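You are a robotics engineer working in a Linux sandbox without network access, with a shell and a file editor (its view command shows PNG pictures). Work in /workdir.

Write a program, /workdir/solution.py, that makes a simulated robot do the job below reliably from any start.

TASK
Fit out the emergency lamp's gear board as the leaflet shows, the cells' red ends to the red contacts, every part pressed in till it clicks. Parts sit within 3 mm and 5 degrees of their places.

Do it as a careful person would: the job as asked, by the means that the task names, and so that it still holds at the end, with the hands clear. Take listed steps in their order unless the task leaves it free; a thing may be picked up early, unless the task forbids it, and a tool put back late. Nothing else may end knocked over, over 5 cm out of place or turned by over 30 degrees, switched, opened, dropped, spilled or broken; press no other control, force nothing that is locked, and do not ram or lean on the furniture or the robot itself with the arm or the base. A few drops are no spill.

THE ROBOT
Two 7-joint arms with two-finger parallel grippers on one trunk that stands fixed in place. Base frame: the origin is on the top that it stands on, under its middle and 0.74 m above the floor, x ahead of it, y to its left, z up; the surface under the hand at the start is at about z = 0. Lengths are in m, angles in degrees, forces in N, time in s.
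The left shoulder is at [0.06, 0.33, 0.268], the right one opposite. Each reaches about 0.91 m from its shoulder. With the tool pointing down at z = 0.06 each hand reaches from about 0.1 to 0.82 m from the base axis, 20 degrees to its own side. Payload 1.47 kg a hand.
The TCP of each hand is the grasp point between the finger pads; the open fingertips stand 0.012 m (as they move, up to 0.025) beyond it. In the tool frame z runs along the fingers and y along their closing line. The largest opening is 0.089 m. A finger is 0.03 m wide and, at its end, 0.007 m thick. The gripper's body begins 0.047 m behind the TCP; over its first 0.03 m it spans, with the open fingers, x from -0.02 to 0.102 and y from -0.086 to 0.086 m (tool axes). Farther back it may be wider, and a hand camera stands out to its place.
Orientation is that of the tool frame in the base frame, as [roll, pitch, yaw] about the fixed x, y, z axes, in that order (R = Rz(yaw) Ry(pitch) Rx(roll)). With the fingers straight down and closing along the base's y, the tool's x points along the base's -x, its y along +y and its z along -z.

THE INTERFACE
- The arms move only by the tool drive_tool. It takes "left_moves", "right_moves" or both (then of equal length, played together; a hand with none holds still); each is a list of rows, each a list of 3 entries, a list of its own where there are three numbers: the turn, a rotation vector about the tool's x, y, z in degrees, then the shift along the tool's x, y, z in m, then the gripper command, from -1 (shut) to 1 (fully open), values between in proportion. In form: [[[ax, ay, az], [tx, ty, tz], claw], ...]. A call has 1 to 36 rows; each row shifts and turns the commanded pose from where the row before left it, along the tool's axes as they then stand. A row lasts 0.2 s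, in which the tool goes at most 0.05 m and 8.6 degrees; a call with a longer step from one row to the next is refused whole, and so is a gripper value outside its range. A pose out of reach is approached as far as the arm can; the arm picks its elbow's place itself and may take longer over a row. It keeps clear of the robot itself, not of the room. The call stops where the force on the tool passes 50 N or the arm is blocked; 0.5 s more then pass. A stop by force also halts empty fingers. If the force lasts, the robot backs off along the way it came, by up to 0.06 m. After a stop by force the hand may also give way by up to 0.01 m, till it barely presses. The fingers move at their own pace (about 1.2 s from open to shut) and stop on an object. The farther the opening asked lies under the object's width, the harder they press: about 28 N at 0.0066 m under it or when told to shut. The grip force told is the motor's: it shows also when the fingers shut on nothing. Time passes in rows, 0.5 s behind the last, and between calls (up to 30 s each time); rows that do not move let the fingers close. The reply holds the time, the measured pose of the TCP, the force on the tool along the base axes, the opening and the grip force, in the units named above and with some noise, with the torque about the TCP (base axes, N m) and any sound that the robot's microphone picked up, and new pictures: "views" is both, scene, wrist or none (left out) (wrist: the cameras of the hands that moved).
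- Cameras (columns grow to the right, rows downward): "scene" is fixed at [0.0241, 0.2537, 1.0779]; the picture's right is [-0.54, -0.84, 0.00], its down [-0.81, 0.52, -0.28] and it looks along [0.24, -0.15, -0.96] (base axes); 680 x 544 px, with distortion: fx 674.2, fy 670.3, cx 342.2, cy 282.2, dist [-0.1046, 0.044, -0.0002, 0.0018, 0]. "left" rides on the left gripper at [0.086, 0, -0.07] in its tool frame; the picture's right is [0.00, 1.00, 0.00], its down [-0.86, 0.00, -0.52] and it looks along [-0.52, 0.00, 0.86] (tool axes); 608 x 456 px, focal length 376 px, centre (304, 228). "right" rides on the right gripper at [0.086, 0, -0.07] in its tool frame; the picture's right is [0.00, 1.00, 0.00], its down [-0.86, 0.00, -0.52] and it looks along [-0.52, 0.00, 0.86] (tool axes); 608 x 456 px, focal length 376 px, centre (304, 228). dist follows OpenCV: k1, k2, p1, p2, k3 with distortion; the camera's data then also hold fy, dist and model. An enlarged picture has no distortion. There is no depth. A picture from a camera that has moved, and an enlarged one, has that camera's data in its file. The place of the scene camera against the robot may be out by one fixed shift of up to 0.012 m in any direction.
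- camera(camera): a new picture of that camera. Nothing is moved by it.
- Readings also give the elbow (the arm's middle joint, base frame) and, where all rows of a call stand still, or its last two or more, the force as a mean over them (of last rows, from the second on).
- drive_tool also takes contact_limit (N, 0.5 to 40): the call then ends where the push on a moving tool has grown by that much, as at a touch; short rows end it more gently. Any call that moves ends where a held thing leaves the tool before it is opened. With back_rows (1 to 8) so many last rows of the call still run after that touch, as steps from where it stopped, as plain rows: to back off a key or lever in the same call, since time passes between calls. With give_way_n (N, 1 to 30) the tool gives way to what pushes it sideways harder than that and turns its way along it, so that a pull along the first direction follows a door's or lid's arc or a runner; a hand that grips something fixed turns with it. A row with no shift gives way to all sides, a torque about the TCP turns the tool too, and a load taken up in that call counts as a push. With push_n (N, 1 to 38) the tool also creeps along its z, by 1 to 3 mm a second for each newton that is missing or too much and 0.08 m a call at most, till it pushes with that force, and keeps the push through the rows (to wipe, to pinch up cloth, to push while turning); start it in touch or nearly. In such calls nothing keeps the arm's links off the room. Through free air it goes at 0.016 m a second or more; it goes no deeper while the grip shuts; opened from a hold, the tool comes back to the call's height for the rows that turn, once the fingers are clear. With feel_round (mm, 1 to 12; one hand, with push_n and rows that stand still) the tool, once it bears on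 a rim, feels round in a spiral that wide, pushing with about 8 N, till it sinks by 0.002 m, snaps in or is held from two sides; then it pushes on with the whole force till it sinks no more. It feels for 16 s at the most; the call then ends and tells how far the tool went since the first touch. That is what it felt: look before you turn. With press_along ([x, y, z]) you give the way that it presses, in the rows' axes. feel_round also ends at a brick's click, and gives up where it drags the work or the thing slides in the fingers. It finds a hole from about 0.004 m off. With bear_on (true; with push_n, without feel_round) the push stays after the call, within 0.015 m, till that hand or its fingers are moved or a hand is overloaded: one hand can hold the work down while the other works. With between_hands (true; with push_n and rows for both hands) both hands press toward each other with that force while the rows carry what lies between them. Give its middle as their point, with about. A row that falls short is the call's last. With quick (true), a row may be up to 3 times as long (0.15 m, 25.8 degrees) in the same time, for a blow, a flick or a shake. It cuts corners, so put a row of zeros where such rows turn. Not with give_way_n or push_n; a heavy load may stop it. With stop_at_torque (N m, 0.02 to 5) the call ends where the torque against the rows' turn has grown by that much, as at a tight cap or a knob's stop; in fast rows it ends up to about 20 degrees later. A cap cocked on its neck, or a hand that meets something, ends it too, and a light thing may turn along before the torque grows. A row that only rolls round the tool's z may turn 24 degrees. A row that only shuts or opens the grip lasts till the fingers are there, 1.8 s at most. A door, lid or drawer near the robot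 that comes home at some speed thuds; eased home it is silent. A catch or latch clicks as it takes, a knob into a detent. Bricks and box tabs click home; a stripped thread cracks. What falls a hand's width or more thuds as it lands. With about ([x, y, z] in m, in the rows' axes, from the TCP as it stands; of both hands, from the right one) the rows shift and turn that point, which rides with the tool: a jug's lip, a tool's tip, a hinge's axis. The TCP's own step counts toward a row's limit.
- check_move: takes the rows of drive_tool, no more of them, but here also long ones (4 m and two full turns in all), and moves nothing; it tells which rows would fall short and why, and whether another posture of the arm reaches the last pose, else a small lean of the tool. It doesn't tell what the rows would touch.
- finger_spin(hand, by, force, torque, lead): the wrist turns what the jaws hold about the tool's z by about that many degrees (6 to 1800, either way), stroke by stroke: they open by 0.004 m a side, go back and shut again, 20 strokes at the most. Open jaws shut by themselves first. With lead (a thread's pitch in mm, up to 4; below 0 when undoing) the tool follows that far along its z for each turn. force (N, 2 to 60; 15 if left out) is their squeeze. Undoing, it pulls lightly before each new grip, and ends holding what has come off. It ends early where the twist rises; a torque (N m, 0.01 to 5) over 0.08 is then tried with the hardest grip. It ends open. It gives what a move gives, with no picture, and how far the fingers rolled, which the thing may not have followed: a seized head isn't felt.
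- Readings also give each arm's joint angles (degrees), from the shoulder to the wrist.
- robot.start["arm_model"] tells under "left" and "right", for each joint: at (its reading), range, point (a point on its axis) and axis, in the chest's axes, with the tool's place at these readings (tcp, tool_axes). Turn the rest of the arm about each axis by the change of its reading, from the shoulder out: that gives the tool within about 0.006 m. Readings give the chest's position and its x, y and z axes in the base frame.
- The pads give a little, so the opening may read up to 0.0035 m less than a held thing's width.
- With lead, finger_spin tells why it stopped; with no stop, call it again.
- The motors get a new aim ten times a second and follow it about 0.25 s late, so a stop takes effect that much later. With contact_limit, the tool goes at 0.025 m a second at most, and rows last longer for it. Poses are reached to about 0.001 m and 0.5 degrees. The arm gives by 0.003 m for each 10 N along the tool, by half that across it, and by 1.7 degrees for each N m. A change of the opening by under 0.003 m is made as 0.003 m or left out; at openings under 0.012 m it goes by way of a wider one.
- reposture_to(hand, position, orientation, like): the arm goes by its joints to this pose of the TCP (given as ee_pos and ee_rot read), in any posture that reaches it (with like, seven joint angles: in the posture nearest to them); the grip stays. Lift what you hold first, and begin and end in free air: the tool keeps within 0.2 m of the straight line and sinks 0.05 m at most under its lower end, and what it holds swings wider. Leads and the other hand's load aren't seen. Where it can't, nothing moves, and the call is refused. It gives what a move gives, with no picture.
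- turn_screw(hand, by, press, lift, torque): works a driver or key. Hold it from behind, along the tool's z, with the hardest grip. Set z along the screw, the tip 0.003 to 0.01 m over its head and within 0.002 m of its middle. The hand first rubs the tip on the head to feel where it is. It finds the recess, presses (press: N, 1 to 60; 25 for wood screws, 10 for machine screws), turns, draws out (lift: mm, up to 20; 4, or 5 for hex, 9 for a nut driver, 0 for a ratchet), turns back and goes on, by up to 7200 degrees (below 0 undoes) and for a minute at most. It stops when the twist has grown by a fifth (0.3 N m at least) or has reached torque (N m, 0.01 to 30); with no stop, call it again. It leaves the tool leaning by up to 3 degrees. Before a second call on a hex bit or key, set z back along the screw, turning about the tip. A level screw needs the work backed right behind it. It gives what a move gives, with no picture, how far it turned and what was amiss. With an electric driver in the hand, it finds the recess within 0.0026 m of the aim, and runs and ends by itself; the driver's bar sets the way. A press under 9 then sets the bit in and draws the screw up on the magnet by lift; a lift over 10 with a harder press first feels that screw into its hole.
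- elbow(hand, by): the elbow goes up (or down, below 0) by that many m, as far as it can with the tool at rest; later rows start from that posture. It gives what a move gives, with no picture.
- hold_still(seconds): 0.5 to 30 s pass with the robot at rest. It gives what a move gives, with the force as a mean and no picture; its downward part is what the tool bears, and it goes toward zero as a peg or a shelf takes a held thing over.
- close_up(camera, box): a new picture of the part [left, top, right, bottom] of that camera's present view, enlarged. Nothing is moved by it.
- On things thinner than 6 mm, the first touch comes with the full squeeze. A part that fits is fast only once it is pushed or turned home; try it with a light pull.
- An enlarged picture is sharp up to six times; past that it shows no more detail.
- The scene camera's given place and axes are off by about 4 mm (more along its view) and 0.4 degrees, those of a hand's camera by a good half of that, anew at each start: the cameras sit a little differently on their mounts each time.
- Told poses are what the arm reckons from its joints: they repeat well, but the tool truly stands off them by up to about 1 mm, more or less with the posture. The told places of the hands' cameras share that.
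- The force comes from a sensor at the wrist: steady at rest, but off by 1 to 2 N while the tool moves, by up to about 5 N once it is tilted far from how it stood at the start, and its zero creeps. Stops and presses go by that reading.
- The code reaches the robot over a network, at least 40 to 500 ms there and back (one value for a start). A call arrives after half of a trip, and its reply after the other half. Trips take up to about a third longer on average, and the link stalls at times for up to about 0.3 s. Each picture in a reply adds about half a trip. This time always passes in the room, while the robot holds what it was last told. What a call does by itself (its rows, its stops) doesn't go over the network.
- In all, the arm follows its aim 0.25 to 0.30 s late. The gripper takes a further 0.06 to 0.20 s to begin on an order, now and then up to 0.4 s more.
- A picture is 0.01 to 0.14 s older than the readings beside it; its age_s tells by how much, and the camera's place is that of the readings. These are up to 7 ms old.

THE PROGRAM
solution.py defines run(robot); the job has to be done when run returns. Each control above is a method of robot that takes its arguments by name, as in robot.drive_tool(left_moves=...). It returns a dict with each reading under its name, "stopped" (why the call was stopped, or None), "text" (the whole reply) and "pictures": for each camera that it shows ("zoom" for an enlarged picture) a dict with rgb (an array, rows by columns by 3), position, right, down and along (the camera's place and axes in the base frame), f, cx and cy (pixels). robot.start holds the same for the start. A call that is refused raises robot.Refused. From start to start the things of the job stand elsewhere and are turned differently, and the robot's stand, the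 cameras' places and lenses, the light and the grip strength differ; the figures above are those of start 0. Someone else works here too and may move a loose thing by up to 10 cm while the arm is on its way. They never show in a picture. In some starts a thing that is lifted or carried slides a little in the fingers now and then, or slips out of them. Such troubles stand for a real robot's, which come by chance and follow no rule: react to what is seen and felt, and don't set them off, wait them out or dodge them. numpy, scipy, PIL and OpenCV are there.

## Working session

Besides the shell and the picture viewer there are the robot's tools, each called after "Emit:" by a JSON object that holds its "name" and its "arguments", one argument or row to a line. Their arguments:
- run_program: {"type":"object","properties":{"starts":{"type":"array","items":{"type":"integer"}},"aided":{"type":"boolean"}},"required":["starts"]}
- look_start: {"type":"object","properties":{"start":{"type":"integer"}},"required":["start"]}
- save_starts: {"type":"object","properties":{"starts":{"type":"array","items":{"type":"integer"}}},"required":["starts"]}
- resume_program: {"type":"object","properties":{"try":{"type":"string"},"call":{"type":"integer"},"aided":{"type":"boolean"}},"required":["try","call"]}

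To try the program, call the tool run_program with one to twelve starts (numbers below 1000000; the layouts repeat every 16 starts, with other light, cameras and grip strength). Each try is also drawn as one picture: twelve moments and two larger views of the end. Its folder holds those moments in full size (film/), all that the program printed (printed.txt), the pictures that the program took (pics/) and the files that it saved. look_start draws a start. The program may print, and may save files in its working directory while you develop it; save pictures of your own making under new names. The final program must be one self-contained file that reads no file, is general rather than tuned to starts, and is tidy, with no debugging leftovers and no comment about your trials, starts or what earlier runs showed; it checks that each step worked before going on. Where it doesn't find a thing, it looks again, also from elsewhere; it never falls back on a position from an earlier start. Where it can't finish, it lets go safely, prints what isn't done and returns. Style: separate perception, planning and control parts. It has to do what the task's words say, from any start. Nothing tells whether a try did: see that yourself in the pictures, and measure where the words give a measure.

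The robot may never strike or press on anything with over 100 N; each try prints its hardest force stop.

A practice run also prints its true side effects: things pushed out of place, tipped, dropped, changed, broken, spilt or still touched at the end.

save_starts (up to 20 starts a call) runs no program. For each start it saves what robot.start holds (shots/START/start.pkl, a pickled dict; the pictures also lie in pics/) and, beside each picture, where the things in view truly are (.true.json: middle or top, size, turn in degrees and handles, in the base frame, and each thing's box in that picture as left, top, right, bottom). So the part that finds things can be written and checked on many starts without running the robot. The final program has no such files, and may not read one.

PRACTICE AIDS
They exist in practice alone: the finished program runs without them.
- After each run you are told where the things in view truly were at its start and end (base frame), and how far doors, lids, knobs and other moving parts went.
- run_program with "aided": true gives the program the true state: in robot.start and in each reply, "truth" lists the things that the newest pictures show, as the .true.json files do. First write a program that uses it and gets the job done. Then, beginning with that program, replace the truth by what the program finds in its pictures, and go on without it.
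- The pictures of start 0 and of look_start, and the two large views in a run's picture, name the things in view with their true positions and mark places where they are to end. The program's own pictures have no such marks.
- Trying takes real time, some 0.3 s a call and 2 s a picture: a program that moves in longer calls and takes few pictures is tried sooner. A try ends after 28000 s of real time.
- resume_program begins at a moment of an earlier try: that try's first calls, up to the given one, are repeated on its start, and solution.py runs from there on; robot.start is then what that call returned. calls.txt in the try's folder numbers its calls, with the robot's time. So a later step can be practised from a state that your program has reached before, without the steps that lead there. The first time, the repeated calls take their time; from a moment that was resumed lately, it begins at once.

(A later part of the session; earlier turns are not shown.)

```bash
cd /workdir; sed -n 1,50p runs/036_start76/notes.txt | cut -c1-170
```

```text
   5 search left []
   8 search left [('butt', 0.7)]
   8 plan left [121. 258.   6.] [ 54. -21.   2. 162.  -1.  76.  -3.] 11.4
   19 calibration 1.4 [-0.6 -0.1 -1.4  0.  -0.   0.1 -0.   0.1 -0.1  0.2  0.1 -0. ]
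   19 mount [-1.5 -0.3 -3.5  0.  -0.   0. ]
   24 pick left [118.3 258.9   7.3] -79 1 0.59 lean -38 cost 10.6 True
   28 refit 0.26 [ 0.   0.  -0.3  0.  -0.3 -0. ]
   28 rival 0.35 [-2.2 -0.7 -0.9  0.2  0.6 -0. ] 0.2
Setback with the button cap: it is not between the fingers.
   28 at 
   28 plan right [118. 259.   7.] [  7.  52.  68. 135.   2.  -5. -70.] 13.0
   41 calibration 1.2 [-0.5 -0.1 -1.2 -0.9  0.   0.1  0.  -0.  -0.1  0.1  0.1 -0. ]
   41 mount [-1.2 -0.2 -3.  -0.3  0.   0. ]
   46 plan right [119. 259.   9.] [ 33.  30.  47. 126.   4.  12. 128.] 6.7
   51 plan right [119. 258.   8.] [  6.  52.  68. 136.   3.  -7. -70.] 12.2
   56 plan right [119. 259.   9.] [ 33.  29.  47. 126.   4.  12. 128.] 6.7
   61 plan right [119. 258.   8.] [  5.  54.  69. 133.   2.   0. -75.] 11.9
   66 plan right [119. 259.   9.] [ 31.  32.  49. 123.   4.  17. 122.] 6.7
Setback with the button cap: it can't be made out.
   71 at 
   71 plan right [119. 258.   8.] [  5.  53.  69. 133.   2.   0. -75.] 12.0
   76 plan right [119. 259.   9.] [ 32.  31.  48. 124.   4.  15. 124.] 6.6
   81 plan right [120. 258.   8.] [  1.  64.  71. 136.   2.  -6. -82.] 11.3
   86 plan right [119. 259.   9.] [ 32.  31.  48. 125.   3.  14. 126.] 6.6
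   91 plan right [119. 258.   8.] [  6.  52.  68. 135.   1.  -4. -70.] 11.5
   95 plan right [119. 259.   8.] [ 31.  31.  49. 124.   4.  16. 122.] 6.7
Setback with the button cap: it can't be made out.
   99 at 
   99 plan right [119. 258.   7.] [  5.  54.  69. 133.   2.  -0. -74.] 12.0
   104 plan right [119. 259.   9.] [ 31.  32.  49. 123.   4.  17. 122.] 6.7
   109 plan right [119. 258.   8.] [  5.  53.  69. 133.   2.   1. -75.] 11.7
   114 plan right [119. 259.   9.] [ 32.  30.  48. 124.   4.  15. 124.] 6.7
   119 plan right [119. 259.   7.] [  5.  54.  69. 132.   3.   3. -77.] 12.3
   124 plan right [119. 259.   9.] [ 33.  29.  47. 126.   2.  11. 132.] 6.9
Setback with the button cap: it can't be made out.
   129 at 
   129 plan right [119. 258.   8.] [  6.  52.  68. 136.   2.  -7. -70.] 11.8
   134 plan right [119. 259.   8.] [ 30.  31.  49. 124.   3.  15. 124.] 6.7
   139 plan right [119. 258.   8.] [  5.  53.  69. 134.   1.  -2. -72.] 11.9
   143 plan right [119. 259.   9.] [ 32.  30.  48. 125.   3.  14. 126.] 6.6
   147 plan right [119. 258.   8.] [  6.  53.  69. 135.   3.  -4. -72.] 11.7
   152 plan right [119. 259.   9.] [ 31.  32.  49. 123.   4.  16. 122.] 6.7
Setback with the button cap: it can't be made out.
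   157 at 
   157 plan right [119. 258.   8.] [  5.  54.  69. 133.   1.   0. -75.] 12.1
   162 plan right [119. 259.   9.] [ 32.  30.  48. 124.   4.  14. 124.] 6.7
   166 plan right [120. 258.   8.] [  1.  64.  71. 136.   2.  -7. -82.] 11.3
   171 plan right [119. 259.   8.] [ 32.  30.  47. 125.   3.  14. 126.] 6.6
   176 plan right [119. 258.   8.] [  5.  54.  69. 132.   1.   2. -75.] 12.0
   181 plan right [119. 259.   9.] [ 31.  32.  49. 123.   4.  17. 120.] 6.8
```

```bash
cd /workdir; ls; ls runs | tail -12; wc -l src/*; cat src/60_job.py
```

```text
build.sh
data
dev
mont.py
pics
runs
shots
solution.py
src
start0
033_start68
033_start76
034_start33
035_start40
036_start37
036_start38
036_start41
036_start42
036_start45
036_start47
036_start59
036_start76
   195 src/10_geometry.py
   193 src/20_product.py
   503 src/30_perception.py
   138 src/33_fallen.py
   214 src/35_bench.py
   149 src/40_robot.py
   452 src/45_planner.py
   191 src/50_control.py
   399 src/60_job.py
  2434 total
# =============================================================================
# The job
# =============================================================================

TRIES_PER_STEP = 20
VIEWS_PER_SEARCH, SEARCHES_PER_STEP = 20, 5
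MOST_PRESSES = 3
HOVER = 6 * MM  # over the height at which a part may first meet the board
AIM_OFFSETS = np.array([0, 0, 1.5, -1.5]) * MM  # along the pads, where a held part's place is least sure
WIGGLE_RADII = np.array([1.8, 2.6, 3.4]) * MM
FIRM_PUSH, GENTLE_PUSH = 40, 12  # newtons

# A picture that shows too little to be worked out is met like any other setback.
SETBACKS = (Setback, ValueError, IndexError, cv2.error)


class Job:
    """Works through the leaflet's steps, trying a step afresh whenever something goes wrong in it."""

    def __init__(self, robot):
        self.arms = [Arm(robot, side) for side in SIDES]
        self.bench = Bench([np.zeros(3)] + [arm.chain.shoulder for arm in self.arms])
        self.planner = Planner(self.bench, self.arms, robot.start["pictures"]["scene"]["position"])
        self.active = self.arms[0]  # the arm that moved last
        self.in_seat = False        # the present step's part lies in its seat
        self.may_detour = True      # it has not been set down for a better grasp yet
        self.lost = None            # it may lie anyhow near this pose
        self.clicks_before = 0
        self.silent_presses = 0
        self.vain_searches = 0

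    @property
    def clicked(self):
        return sum(arm.clicks for arm in self.arms) > self.clicks_before

    def run(self):
        for arm in self.arms:
            self.bench.take_in(arm.first_view(), self.planner.robot_balls(arm))
        for number, seat in enumerate(SEATS, 1):
            if not self.do_step(seat):
                print("Not done:", ", ".join(left.kind.name for left in SEATS[number - 1:]))
                break
            print(f"{number}. The {seat.kind.name} is home.")
        self.withdraw()

    def withdraw(self):
        """Sets down what is still held and takes the hands away."""
        for _ in range(3):
            try:
                self.free_hands()
                self.park(self.active)
                return
            except SETBACKS as setback:
                print(f"Setback in withdrawing: {setback}.")

    def do_step(self, seat):
        self.in_seat, self.may_detour, self.lost = False, True, None
        self.silent_presses = self.vain_searches = 0
        self.clicks_before = sum(arm.clicks for arm in self.arms)
        for _ in range(TRIES_PER_STEP):
            try:
                self.free_hands()
                self.find_board()
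                if not self.in_seat:
                    self.bring(seat)
                if self.in_seat:
                    self.press_home(seat)
                    self.bench.note_step_done()
                    return True
            except SETBACKS as setback:
                print(f"Setback with the {seat.kind.name}: {setback}.")
                note("at", "" if isinstance(setback, Setback) else __import__("traceback").format_exc())
                if isinstance(setback, Dropped):
                    self.lose(setback.thing)
            if self.vain_searches >= SEARCHES_PER_STEP:
                break
        return False

    def lose(self, thing):
        """Notes that the present step's part may lie anyhow near where it last was."""
        self.bench.give_up(thing)
        self.lost, self.in_seat, self.may_detour = thing, False, True

    # ----- getting about and looking -----

    def travel(self, arm, joints):
        """Lifts the hand clear and takes the arm to a posture, by another route if one fails."""
        arm.rise()
        for routes_left in (2, 1, 0):
            try:
                if joint_travel(arm.joints, joints) > 0.5 * DEG:
                    arm.travel(self.planner.route(arm, joints))
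                return
            except NoWay:
                note("no way")
                if not routes_left:
                    raise

    def park(self, arm):
        if arm.at_work:
            self.travel(arm, self.planner.parked[arm])
            arm.at_work = False

    def go(self, arm, joints):
        self.park(self.planner.other(arm))
        self.active, arm.at_work = arm, True
        self.travel(arm, joints)

    def look(self, arm, busy_with=()):
        view = arm.look()
        self.bench.take_in(view, self.planner.robot_balls(arm), busy_with)
        return view

    def board(self):
        """The board, as the last view has shown it."""
        if not self.bench.board:
            raise Setback("the board has moved")
        return self.bench.board

    def search(self, found, interest=1.0):
        """Looks where the bench has been seen least, till something is found. Tells whether it was."""
        for _ in range(VIEWS_PER_SEARCH):
            choice = not found() and self.planner.search_view(self.bench.worth_searching() * interest)
            if not choice:
                break
            arm, joints = choice
            self.go(arm, joints)
            arm.set_opening(FULL_OPENING)
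            self.look(arm)
            note("search", arm.side, [(t.kind.name[:4], round(float(t.trust), 1)) for t in self.bench.loose if t.kind is SEATS[self.bench.steps_done].kind])
        self.vain_searches += not found()
        return bool(found())

    def find_board(self):
        if not self.bench.leaflet_seen and self.bench.steps_done == 0:
            self.search(lambda: self.bench.leaflet_seen, nearness([0.45, 0, 0], [0.1, 0.35, 1]))
        if not self.search(lambda: self.bench.board, nearness([0.28, 0, 0], 0.25)):
            raise Setback("the board is nowhere to be seen")

    def calibrate(self, arm):
        """Finds how the arm's camera truly sits, by looking at the board from three sides."""
        if arm.calibrated:
            return
        sightings = []
        for joints in self.planner.views_round(arm, self.bench.board.place, 0.26):
            self.go(arm, joints)
            arm.set_opening(FULL_OPENING)
            view = self.look(arm)
            sightings.append((view, self.board()))
        if len(sightings) == 3:
            result = calibrated(sightings)
            if not result:
                raise Setback("the views of the board don't agree")
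            arm.mount, self.bench.board = result
            note("mount", diff(CAMERA_MOUNT, arm.mount))
        arm.calibrated = True

    # ----- fetching a part -----

    def bring(self, seat):
        """Takes a part to its seat, or to where it can be grasped better."""
        fallen = self.lost and self.find_fallen()
        if fallen and self.bench.lies_in(seat, fallen) and self.silent_presses < MOST_PRESSES:
            self.bench.remove(fallen)
            self.in_seat = True
            return
        transfer = self.line_up(seat, fallen)
        self.pick_up(transfer)
        self.go(transfer.arm, transfer.over_goal)
        if transfer.to_seat:
            self.put_in(transfer.arm, seat)
        else:
            self.set_down(transfer.arm, transfer.goal)
            self.may_detour = False

    def find_fallen(self, again=False):
        """Gives the lost part or None, looking from several sides; once more if it lies far from where it was lost."""
        lost, target = self.lost, self.lost.place * [1, 1, 0] + [0, 0, 0.02]
        self.bench.remove(lost)
        rounds = {arm: self.planner.views_round(arm, target, 0.22) for arm in self.arms}
        arm = max(self.arms, key=lambda arm: len(rounds[arm]) + 0.5 * (arm is self.active))
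        self.calibrate(arm)
        views = []
        for joints in rounds[arm]:
            self.go(arm, joints)
            arm.set_opening(FULL_OPENING)
            views.append(self.look(arm, [lost]))
        self.board()
        self.lost = None
        fallen = self.bench.take_in_fallen(views, lost) if views else None
        if fallen and norm((fallen.place - target)[:2]) > 60 * MM and not again:
            self.lost = fallen
            return self.find_fallen(again=True)
        note("found", lost.kind.name, (lost.place / MM).round(), fallen and ((fallen.place / MM).round(1), round(tilt_of(fallen.pose) / DEG), round(fallen.trust, 2)))
        return fallen

    def find_part(self, kind):
        """Searches the bench till a part of this kind is known; failing that, picks a place for a closer look."""
        if not self.search(lambda: self.bench.parts(kind) and self.bench.board):
            missing, self.bench.missing = self.bench.missing, None
            if not missing and self.bench.board:
                missing = Thing(kind, self.bench.board.pose @ shift(self.planner.random.choice([-0.06, 0.06])))
            if missing:
                self.lose(replace(missing, kind=kind))
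                self.bench.missing = None
            raise Setback("it is nowhere to be seen")

    def line_up(self, seat, fallen):
        """Goes over a part and plans anew by what shows there, till a hand is over its grasp.

        A fallen part is known better from its several views, so the hand goes for it at once.
        """
        earlier = list(self.bench.loose)
        for _ in range(6):
            self.find_part(seat.kind)
            things = [fallen] if fallen else self.bench.parts(seat.kind)
            transfer = TransferSearch(self.planner, seat).best(things, self.may_detour)
            if not transfer:
                for thing in things:
                    self.bench.give_up(thing)
                raise Setback("no grasp reaches it")
            arm, thing = transfer.arm, transfer.grasp.thing
            if thing not in earlier and arm.is_near(transfer.entry) and arm.is_in(transfer.over_part):
                return transfer
            note("plan", arm.side, (thing.place / MM).round(), (transfer.over_part / DEG).round(), round(transfer.cost, 1))
            self.calibrate(arm)
            self.go(arm, transfer.over_part)
            arm.set_opening(transfer.opening)
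            if fallen:
                return transfer
            earlier, expected = list(self.bench.loose), replace(thing)
            self.look(arm)
            if not any(other not in earlier and other.overlaps(thing) for other in self.bench.parts(seat.kind)):
                note("not there", round(expected.trust, 2))
                missed_before = seat.kind in self.bench.astray
                self.bench.give_up(thing)
                if expected.trust < 0.6:
                    self.bench.mirages.append(expected)
                if missed_before and not self.bench.parts(seat.kind):
                    self.lost = thing
                    raise Setback("it is not where it seemed to be")
        raise Setback("it can't be made out")

    def pick_up(self, transfer):
        arm, grasp, thing = transfer.arm, transfer.grasp, transfer.grasp.thing
        note("pick", arm.side, (thing.place / MM).round(1), round(heading_of(thing.pose) / DEG), round(tilt_of(thing.pose) / DEG), round(thing.trust, 2), "lean", round(grasp.lean / DEG), "cost", round(transfer.cost, 1), transfer.to_seat)
        arm.move(at_carry_height(transfer.entry, transfer.opening))
        arm.set_opening(transfer.opening)
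        self.planner.failed_grasps.append(grasp.pose)
        if not thing.stands_upright:
            self.lost = thing
        seen = self.grip(transfer)
        self.planner.failed_grasps.pop()
        self.bench.remove(thing)
        self.lost = None
        arm.load = replace(seen, pose=between_pads(inverse(arm.pose) @ seen.pose, inverse(grasp.hold)))
        arm.rise()

    def grip(self, transfer):
        """Goes down round the part and shuts the fingers on it. Gives the part as it was seen between them."""
        arm, grasp, thing = transfer.arm, transfer.grasp, transfer.grasp.thing
        arm.slide_to(transfer.entry, grasp.pose)
        seen = part_in(arm.look_closely(thing.corners), thing, self.bench.things_besides(thing))
        offset = (seen.place - thing.place) @ arm.pose[:3, :3]
        if seen.trust < 0.45 or (np.abs(offset) > np.array([6, 3, 4]) * MM).any():
            raise Setback("it is not between the fingers")
        arm.set_opening(SHUT)
        if not -4 * MM < arm.width - grasp.width < 1.5 * MM:
            width = arm.width
            arm.set_opening(transfer.opening)
            raise Setback(f"the fingers closed to {width / MM:.1f} mm, not to {grasp.width / MM:.1f} mm")
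        return seen

    def set_down(self, arm, goal):
        arm.move(goal @ inverse(arm.load.pose), stride=3 * MM, contact=3)
        thing = arm.let_go()
        self.bench.give_up(thing)
        arm.set_opening(min(arm.width + 10 * MM, FULL_OPENING))
        arm.rise()
        self.look(arm)
        there = [part for part in self.bench.parts(thing.kind) if norm(part.place - thing.place) < 30 * MM]
        if not any(part.stands_upright for part in there):
            self.lost = thing

    def free_hands(self):
        """Sets a part that is still in the fingers down on bare table."""
        arm = self.active
        if arm.load:
            goal, joints = self.planner.resting_place(arm)
            self.go(arm, joints)
            self.set_down(arm, goal)

    # ----- putting it in -----

    def seated(self, seat):
        """The part as it is to sit."""
        return Thing(seat.kind, self.board().pose @ seat.pose)

    def tool_at_seat(self, arm, seat):
        return upright_over(self.seated(seat).pose, arm.held) @ inverse(arm.load.pose)

    def put_in(self, arm, seat):
        """Lowers the held part till its seat guides it, and lets go of it there."""
        for offset in AIM_OFFSETS:
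            self.hold_over(arm, seat)
            target = self.sight_seat(arm, seat)
            if self.lower_in(arm, seat, shift(*offset * target[:3, 0] * [1, 1, 0]) @ target):
                arm.let_go()
                self.in_seat, self.silent_presses = True, 0
                return
            arm.rise()
        raise Setback("it doesn't go into its seat")

    def lower_in(self, arm, seat, target):
        """Goes down toward the target, with ever wider wiggles where the part catches. Tells whether it is in."""
        kind = seat.kind
        arm.move(raised(target, kind.lead_in + HOVER / 2), contact=6)
        arm.move(raised(target, kind.let_go_at), stride=2 * MM, contact=4)
        note("touch", diff(target, arm.pose), arm.force)
        if arm.height_over(target) > kind.lead_in + 4 * MM:
            self.lost = self.seated(seat)
            raise Setback("something lies in its way")
        for radius in WIGGLE_RADII:
            caught_at = arm.height_over(target)
            if self.clicked or not kind.guided_from < caught_at < kind.lead_in + 1.5 * MM:
                break
            arm.wiggle(radius)
            note("wiggled", diff(target, arm.pose), arm.force)
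            if kind.guided_from < arm.height_over(target) < caught_at - 1 * MM:
                arm.move(raised(arm.aim, kind.let_go_at - arm.height_over(target)), stride=1 * MM, contact=4)
                note("on", diff(target, arm.pose), arm.force)
        return self.clicked or arm.height_over(target) <= kind.guided_from

    def hold_over(self, arm, seat):
        """Brings the held part over its seat, by what a view of both shows."""
        for _ in range(3):
            arm.load = load_in(self.look(arm, [arm.held]), arm.load)
            target = raised(self.tool_at_seat(arm, seat), seat.kind.let_go_at)
            joints = self.planner.posture_over(arm, target)
            if arm.is_near(target) and arm.is_in(joints):
                break
            self.go(arm, joints)
        arm.move(at_carry_height(target, arm.width, arm.load))

    def sight_seat(self, arm, seat):
        """Takes a close view of the held part from just over its seat. Gives the tool's pose that has it home."""
        corners = seat.kind.shape.corners
        arm.move(raised(self.tool_at_seat(arm, seat), seat.kind.lead_in + HOVER), stride=5 * MM, contact=4)
        surroundings = apply(self.seated(seat).pose, corners + np.sign(corners) * [12 * MM, 12 * MM, 0])
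        view = arm.look_closely(np.r_[apply(arm.held.pose, corners), surroundings])
        arm.load = load_in(view, arm.load)
        board = fit([view], self.bench.board, leeway(1, 0.3, 0.15, 0.3), 2 * MM, [arm.held])
        note("board", round(board.trust, 2), diff(self.bench.board.pose, board.pose))
        if board.trust < 0.5:
            self.bench.lose_board()
            raise Setback("the board has moved")
        self.bench.board = board
        return self.tool_at_seat(arm, seat)

    def press_home(self, seat):
        """Presses the part with the shut fingertips till it clicks."""
        before = self.seated(seat)
        top = apply(before.pose, [0, 0, seat.kind.shape.size[2] / 2])
        arm, tool, joints = self.planner.press_posture(self.active, top)
        self.go(arm, joints)
        arm.set_opening(SHUT)
        self.look(arm, [before])
        drift = self.seated(seat).place - before.place
        if norm(drift) > 12 * MM:
            raise Setback("the board has moved")
        tool = shift(*drift) @ tool
        arm.move(raised(tool, 14 * MM))
        arm.move(raised(tool, -3 * MM), stride=4 * MM, contact=3)
        height = arm.height_over(tool)
        note("top", round(height / MM, 1))
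        if -2 * MM < height < seat.kind.guided_from + 2 * MM:
            arm.press(GENTLE_PUSH if self.clicked else FIRM_PUSH, height + 4 * MM)
        self.check_home(arm, seat, arm.height_over(tool))

    def check_home(self, arm, seat, height):
        """Judges a press by the click, by the height at which the fingertips ended, and by a look at the part."""
        arm.rise(10 * MM)
        view = self.look(arm, [self.seated(seat)])
        seated = self.seated(seat)
        seen = fit([view], seated, leeway(1, 0.5, 1, 2), 2 * MM, [self.bench.board])
        note("check", round(seen.trust, 2), diff(seated.pose, seen.pose), round(height / MM, 1), self.clicked)
        in_place = seen.trust > 0.6 and norm(seen.place - seated.place) < 2 * MM
        if self.clicked and (in_place or abs(height) < 2.5 * MM):
            return
        self.silent_presses += 1
        if not in_place or self.silent_presses >= MOST_PRESSES and abs(height) > 1 * MM:
            self.lose(seated)
            raise Setback("it is not in its seat")
        if self.silent_presses < MOST_PRESSES:
            raise Setback("it has not clicked")


def run(robot):
    Job(robot).run()
```

```bash
cd /workdir; cat src/50_control.py
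```

```text
# =============================================================================
# Control: moving an arm, feeling, and taking pictures
# =============================================================================

MOST_ROWS = 32


class Dropped(Setback):
    """A part has left the fingers."""

    def __init__(self, thing):
        super().__init__("it slipped out of the fingers")
        self.thing = thing


class Arm:
    """One arm with its gripper and camera. Its aim is the commanded pose, its pose the measured one."""

    def __init__(self, robot, side):
        self.robot, self.side, self.chain = robot, side, Chain(side, robot.start)
        self.mount, self.calibrated, self.balance = CAMERA_MOUNT, False, WhiteBalance()
        self.opening = FULL_OPENING
        self.load = None      # the part that it holds, in the tool frame
        self.at_work = True   # away from its parking place
        self.way_out = None   # the pose from which it has slid to a grasp
        self.refused = []     # postures that it would not go to
        self.clicks = 0
        self._read(robot.start)
        self.aim = self.pose

    @property
    def held(self):
        return replace(self.load, pose=self.pose @ self.load.pose)

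    def is_near(self, tool):
        """Whether the hand is so nearly over or under this pose that it can go straight there."""
        return norm((place_of(tool) - place_of(self.pose))[:2]) < 30 * MM and gap_between(tool, self.pose)[1] < 20 * DEG

    def height_over(self, tool):
        return self.pose[2, 3] - tool[2, 3]

    def is_in(self, joints):
        return np.abs(joints - self.joints).max() < 25 * DEG

    def _read(self, reply):
        def reading(name):
            return np.array(reply[f"{self.side}_{name}"])

        self.pose = make_pose(Rotation.from_euler("xyz", reading("ee_rot"), degrees=True), reading("ee_pos"))
        self.joints, self.force = reading("joint angles") * DEG, reading("contact_force")
        self.width = float(reading("gripper_width"))
        self.clicks += "snap" in str(reply.get("heard"))

    def _command(self, control, **arguments):
        try:
            reply = control(**arguments)
        except self.robot.Refused as refusal:
            self.refused.append(np.radians(arguments.get("like", np.degrees(self.joints))))
            raise NoWay(f"the {self.side} arm refused a move") from refusal
        self._read(reply)
        note("stopped", reply["stopped"][:150], self.width) if reply["stopped"] and "row's line" not in reply["stopped"] else None
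        note("heard", reply["heard"]) if reply.get("heard") and reply["heard"] != "snap" else None
        shortfall = gap_between(self.pose, self.aim)[0] * ("out of reach" in reply["text"])
        if reply["stopped"] or shortfall:
            self.aim = self.pose
        if self.load and self.width < 4 * MM:
            lost, self.load = self.held, None
            raise Dropped(lost)
        if shortfall > 3 * MM:
            note("short", reply["text"].split("time_s")[0][:250])
            self.refused.append(self.joints)
            raise Setback(f"the {self.side} arm fell short")
        return reply

    def _drive(self, poses, **options):
        claw = float(np.clip(2 * self.opening / FULL_OPENING - 1, -1, 1))
        steps = [pose_step(inverse(first) @ second) for first, second in zip([self.aim, *poses], poses)]
        self.aim = poses[-1]
        rows = [[(step[3:] / DEG).tolist(), step[:3].tolist(), claw] for step in steps]
        return self._command(self.robot.drive_tool, **{f"{self.side}_moves": rows}, **options)

    def _halted(self):
        """Raises the setback for a move that ended early; by then the fingers may be shutting on nothing."""
        self._drive([self.aim] * 3)
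        raise Setback(f"the {self.side} arm was stopped on its way")

    def travel(self, route):
        """Goes through the postures in hops so short that the arm keeps to the planned way."""
        for start, end in zip([self.joints, *route], route):
            hops = int(np.ceil(max(np.abs((end - start) / DEG / ([45] * 6 + [120])).max(), 1)))
            for joints in np.linspace(start, end, hops + 1)[1:]:
                target = self.chain.tool(joints)
                angles = rotation_of(target).as_euler("xyz", degrees=True)
                if self._command(self.robot.reposture_to, hand=self.side, position=place_of(target).tolist(),
                                 orientation=angles.tolist(), like=(joints / DEG).tolist())["stopped"]:
                    self._halted()
                self.aim = target

    def move(self, target, stride=20 * MM, contact=None):
        """Goes straight toward a pose, till it is there or meets a push of so many newtons."""
        start = self.aim
        line = pose_step(inverse(start) @ target)
        count = int(np.ceil(max(norm(line[:3]) / stride, norm(line[3:]) / (5 * DEG), 1)))
        poses = [start @ step_pose(line * (k + 1) / count) for k in range(count)]
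        options = {"contact_limit": contact} if contact else {}
        for first in range(0, count, MOST_ROWS):
            stopped = self._drive(poses[first:first + MOST_ROWS], **options)["stopped"]
            if stopped and "row's line" in stopped:
                share = place_of(inverse(start) @ self.pose) @ line[:3] / max(line[:3] @ line[:3], 1e-12)
                self.aim = start @ step_pose(line * np.clip(share, 0, 1))
                return
            if stopped:
                self._halted()

    def slide_to(self, entry, tool):
        """Comes down at the entry and slides on from there to the tool's pose, feeling its way."""
        for target, stride, way_out in ((entry, 10 * MM, None), (tool, 5 * MM, entry)):
            self.way_out = way_out
            self.move(target, stride, contact=5)
            if gap_between(self.pose, target)[0] > 3 * MM:
                raise Setback("the fingers didn't get down to it")

    def rise(self, above=0.0):
        """Goes back the way that it came, and straight up to carry height or so much above it."""
        way_out, self.way_out = self.way_out, None
        if way_out is not None:
            self.move(way_out)
        target = raised(at_carry_height(self.aim, self.width, self.load), above)
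        if target[2, 3] > self.aim[2, 3] + 1 * MM:
            self.move(target)

    def set_opening(self, opening):
        if opening != self.opening:
            self.opening = opening
            self._drive([self.aim])

    def let_go(self):
        thing, self.load = self.held, None
        self.set_opening(self.width + RELEASE_GAP)
        return thing

    def press(self, most_force, most_travel):
        """From a touch, pushes down step by step till a click, the force or the travel ends it."""
        self._drive([self.aim] * 2)
        clicks, top, rest_force = self.clicks, self.pose[2, 3], self.force
        push = np.zeros(3)
        while self.clicks == clicks and push[2] < most_force and top - self.pose[2, 3] < most_travel:
            step = self.chain.downward(self.aim, 3 * MM) * [push[2] > 2, push[2] > 2, 1] + push * [1, 1, 0] / 5000
            if self._drive([shift(*step) @ self.aim] * 3)["stopped"] or self.pose[2, 3] - self.aim[2, 3] > 35 * MM:
                break
            push = self.force - rest_force
        note("press", round(1000 * (top - self.pose[2, 3]), 1), push.round(1), self.clicks - clicks)
        self.relax()

    def wiggle(self, radius):
        """From a touch, circles once under a light push, so that the held part slips off an edge."""
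        pushing, angles = shift(*self.chain.downward(self.aim, 2.5 * MM)) @ self.aim, np.arange(11) * np.pi / 4
        self._drive([*shift(radius * np.cos(angles), radius * np.sin(angles)) @ pushing, pushing])
        self.relax()

    def relax(self):
        """Takes the push off by aiming where the tool is."""
        self.move(shift(*(place_of(self.pose) - place_of(self.aim))) @ self.aim)

    def _view(self, picture):
        if self.pose[2, 3] > 0.1:
            self.balance.take_in(picture["rgb"])
        view = View(picture, place_of(self.pose), self.mount, self.balance.gains)
        margin = int((1 if self.calibrated else 3) * MM * view.focal / 0.11)
        view.free &= ~view.outline(finger_solids(self.width), view.tool, margin)
        return view

    def first_view(self):
        return self._view(self.robot.start["pictures"][self.side])

    def look(self):
        picture = self._drive([self.aim], views="wrist")["pictures"][self.side]
        return self._view(picture)

    def look_closely(self, points):
        """An enlarged view of the part of the picture that has these points in it."""
        whole = self.robot.start["pictures"][self.side]
        size = np.array(whole["rgb"].shape[1::-1])
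        local = apply(inverse(self.pose @ self.mount), points)
        pixels = [whole["cx"], whole["cy"]] + whole["f"] * local[:, :2] / np.maximum(local[:, 2:], 0.02)
        half = size / 2 * np.clip(((np.ptp(pixels, axis=0) + 50) / size).max(), 0.25, 1)
        middle = np.clip((pixels.min(0) + pixels.max(0)) / 2, half, size - half)
        box = np.r_[middle - half, middle + half].astype(int).tolist()
        return self._view(self.robot.close_up(camera=self.side, box=box)["pictures"]["zoom"])
```

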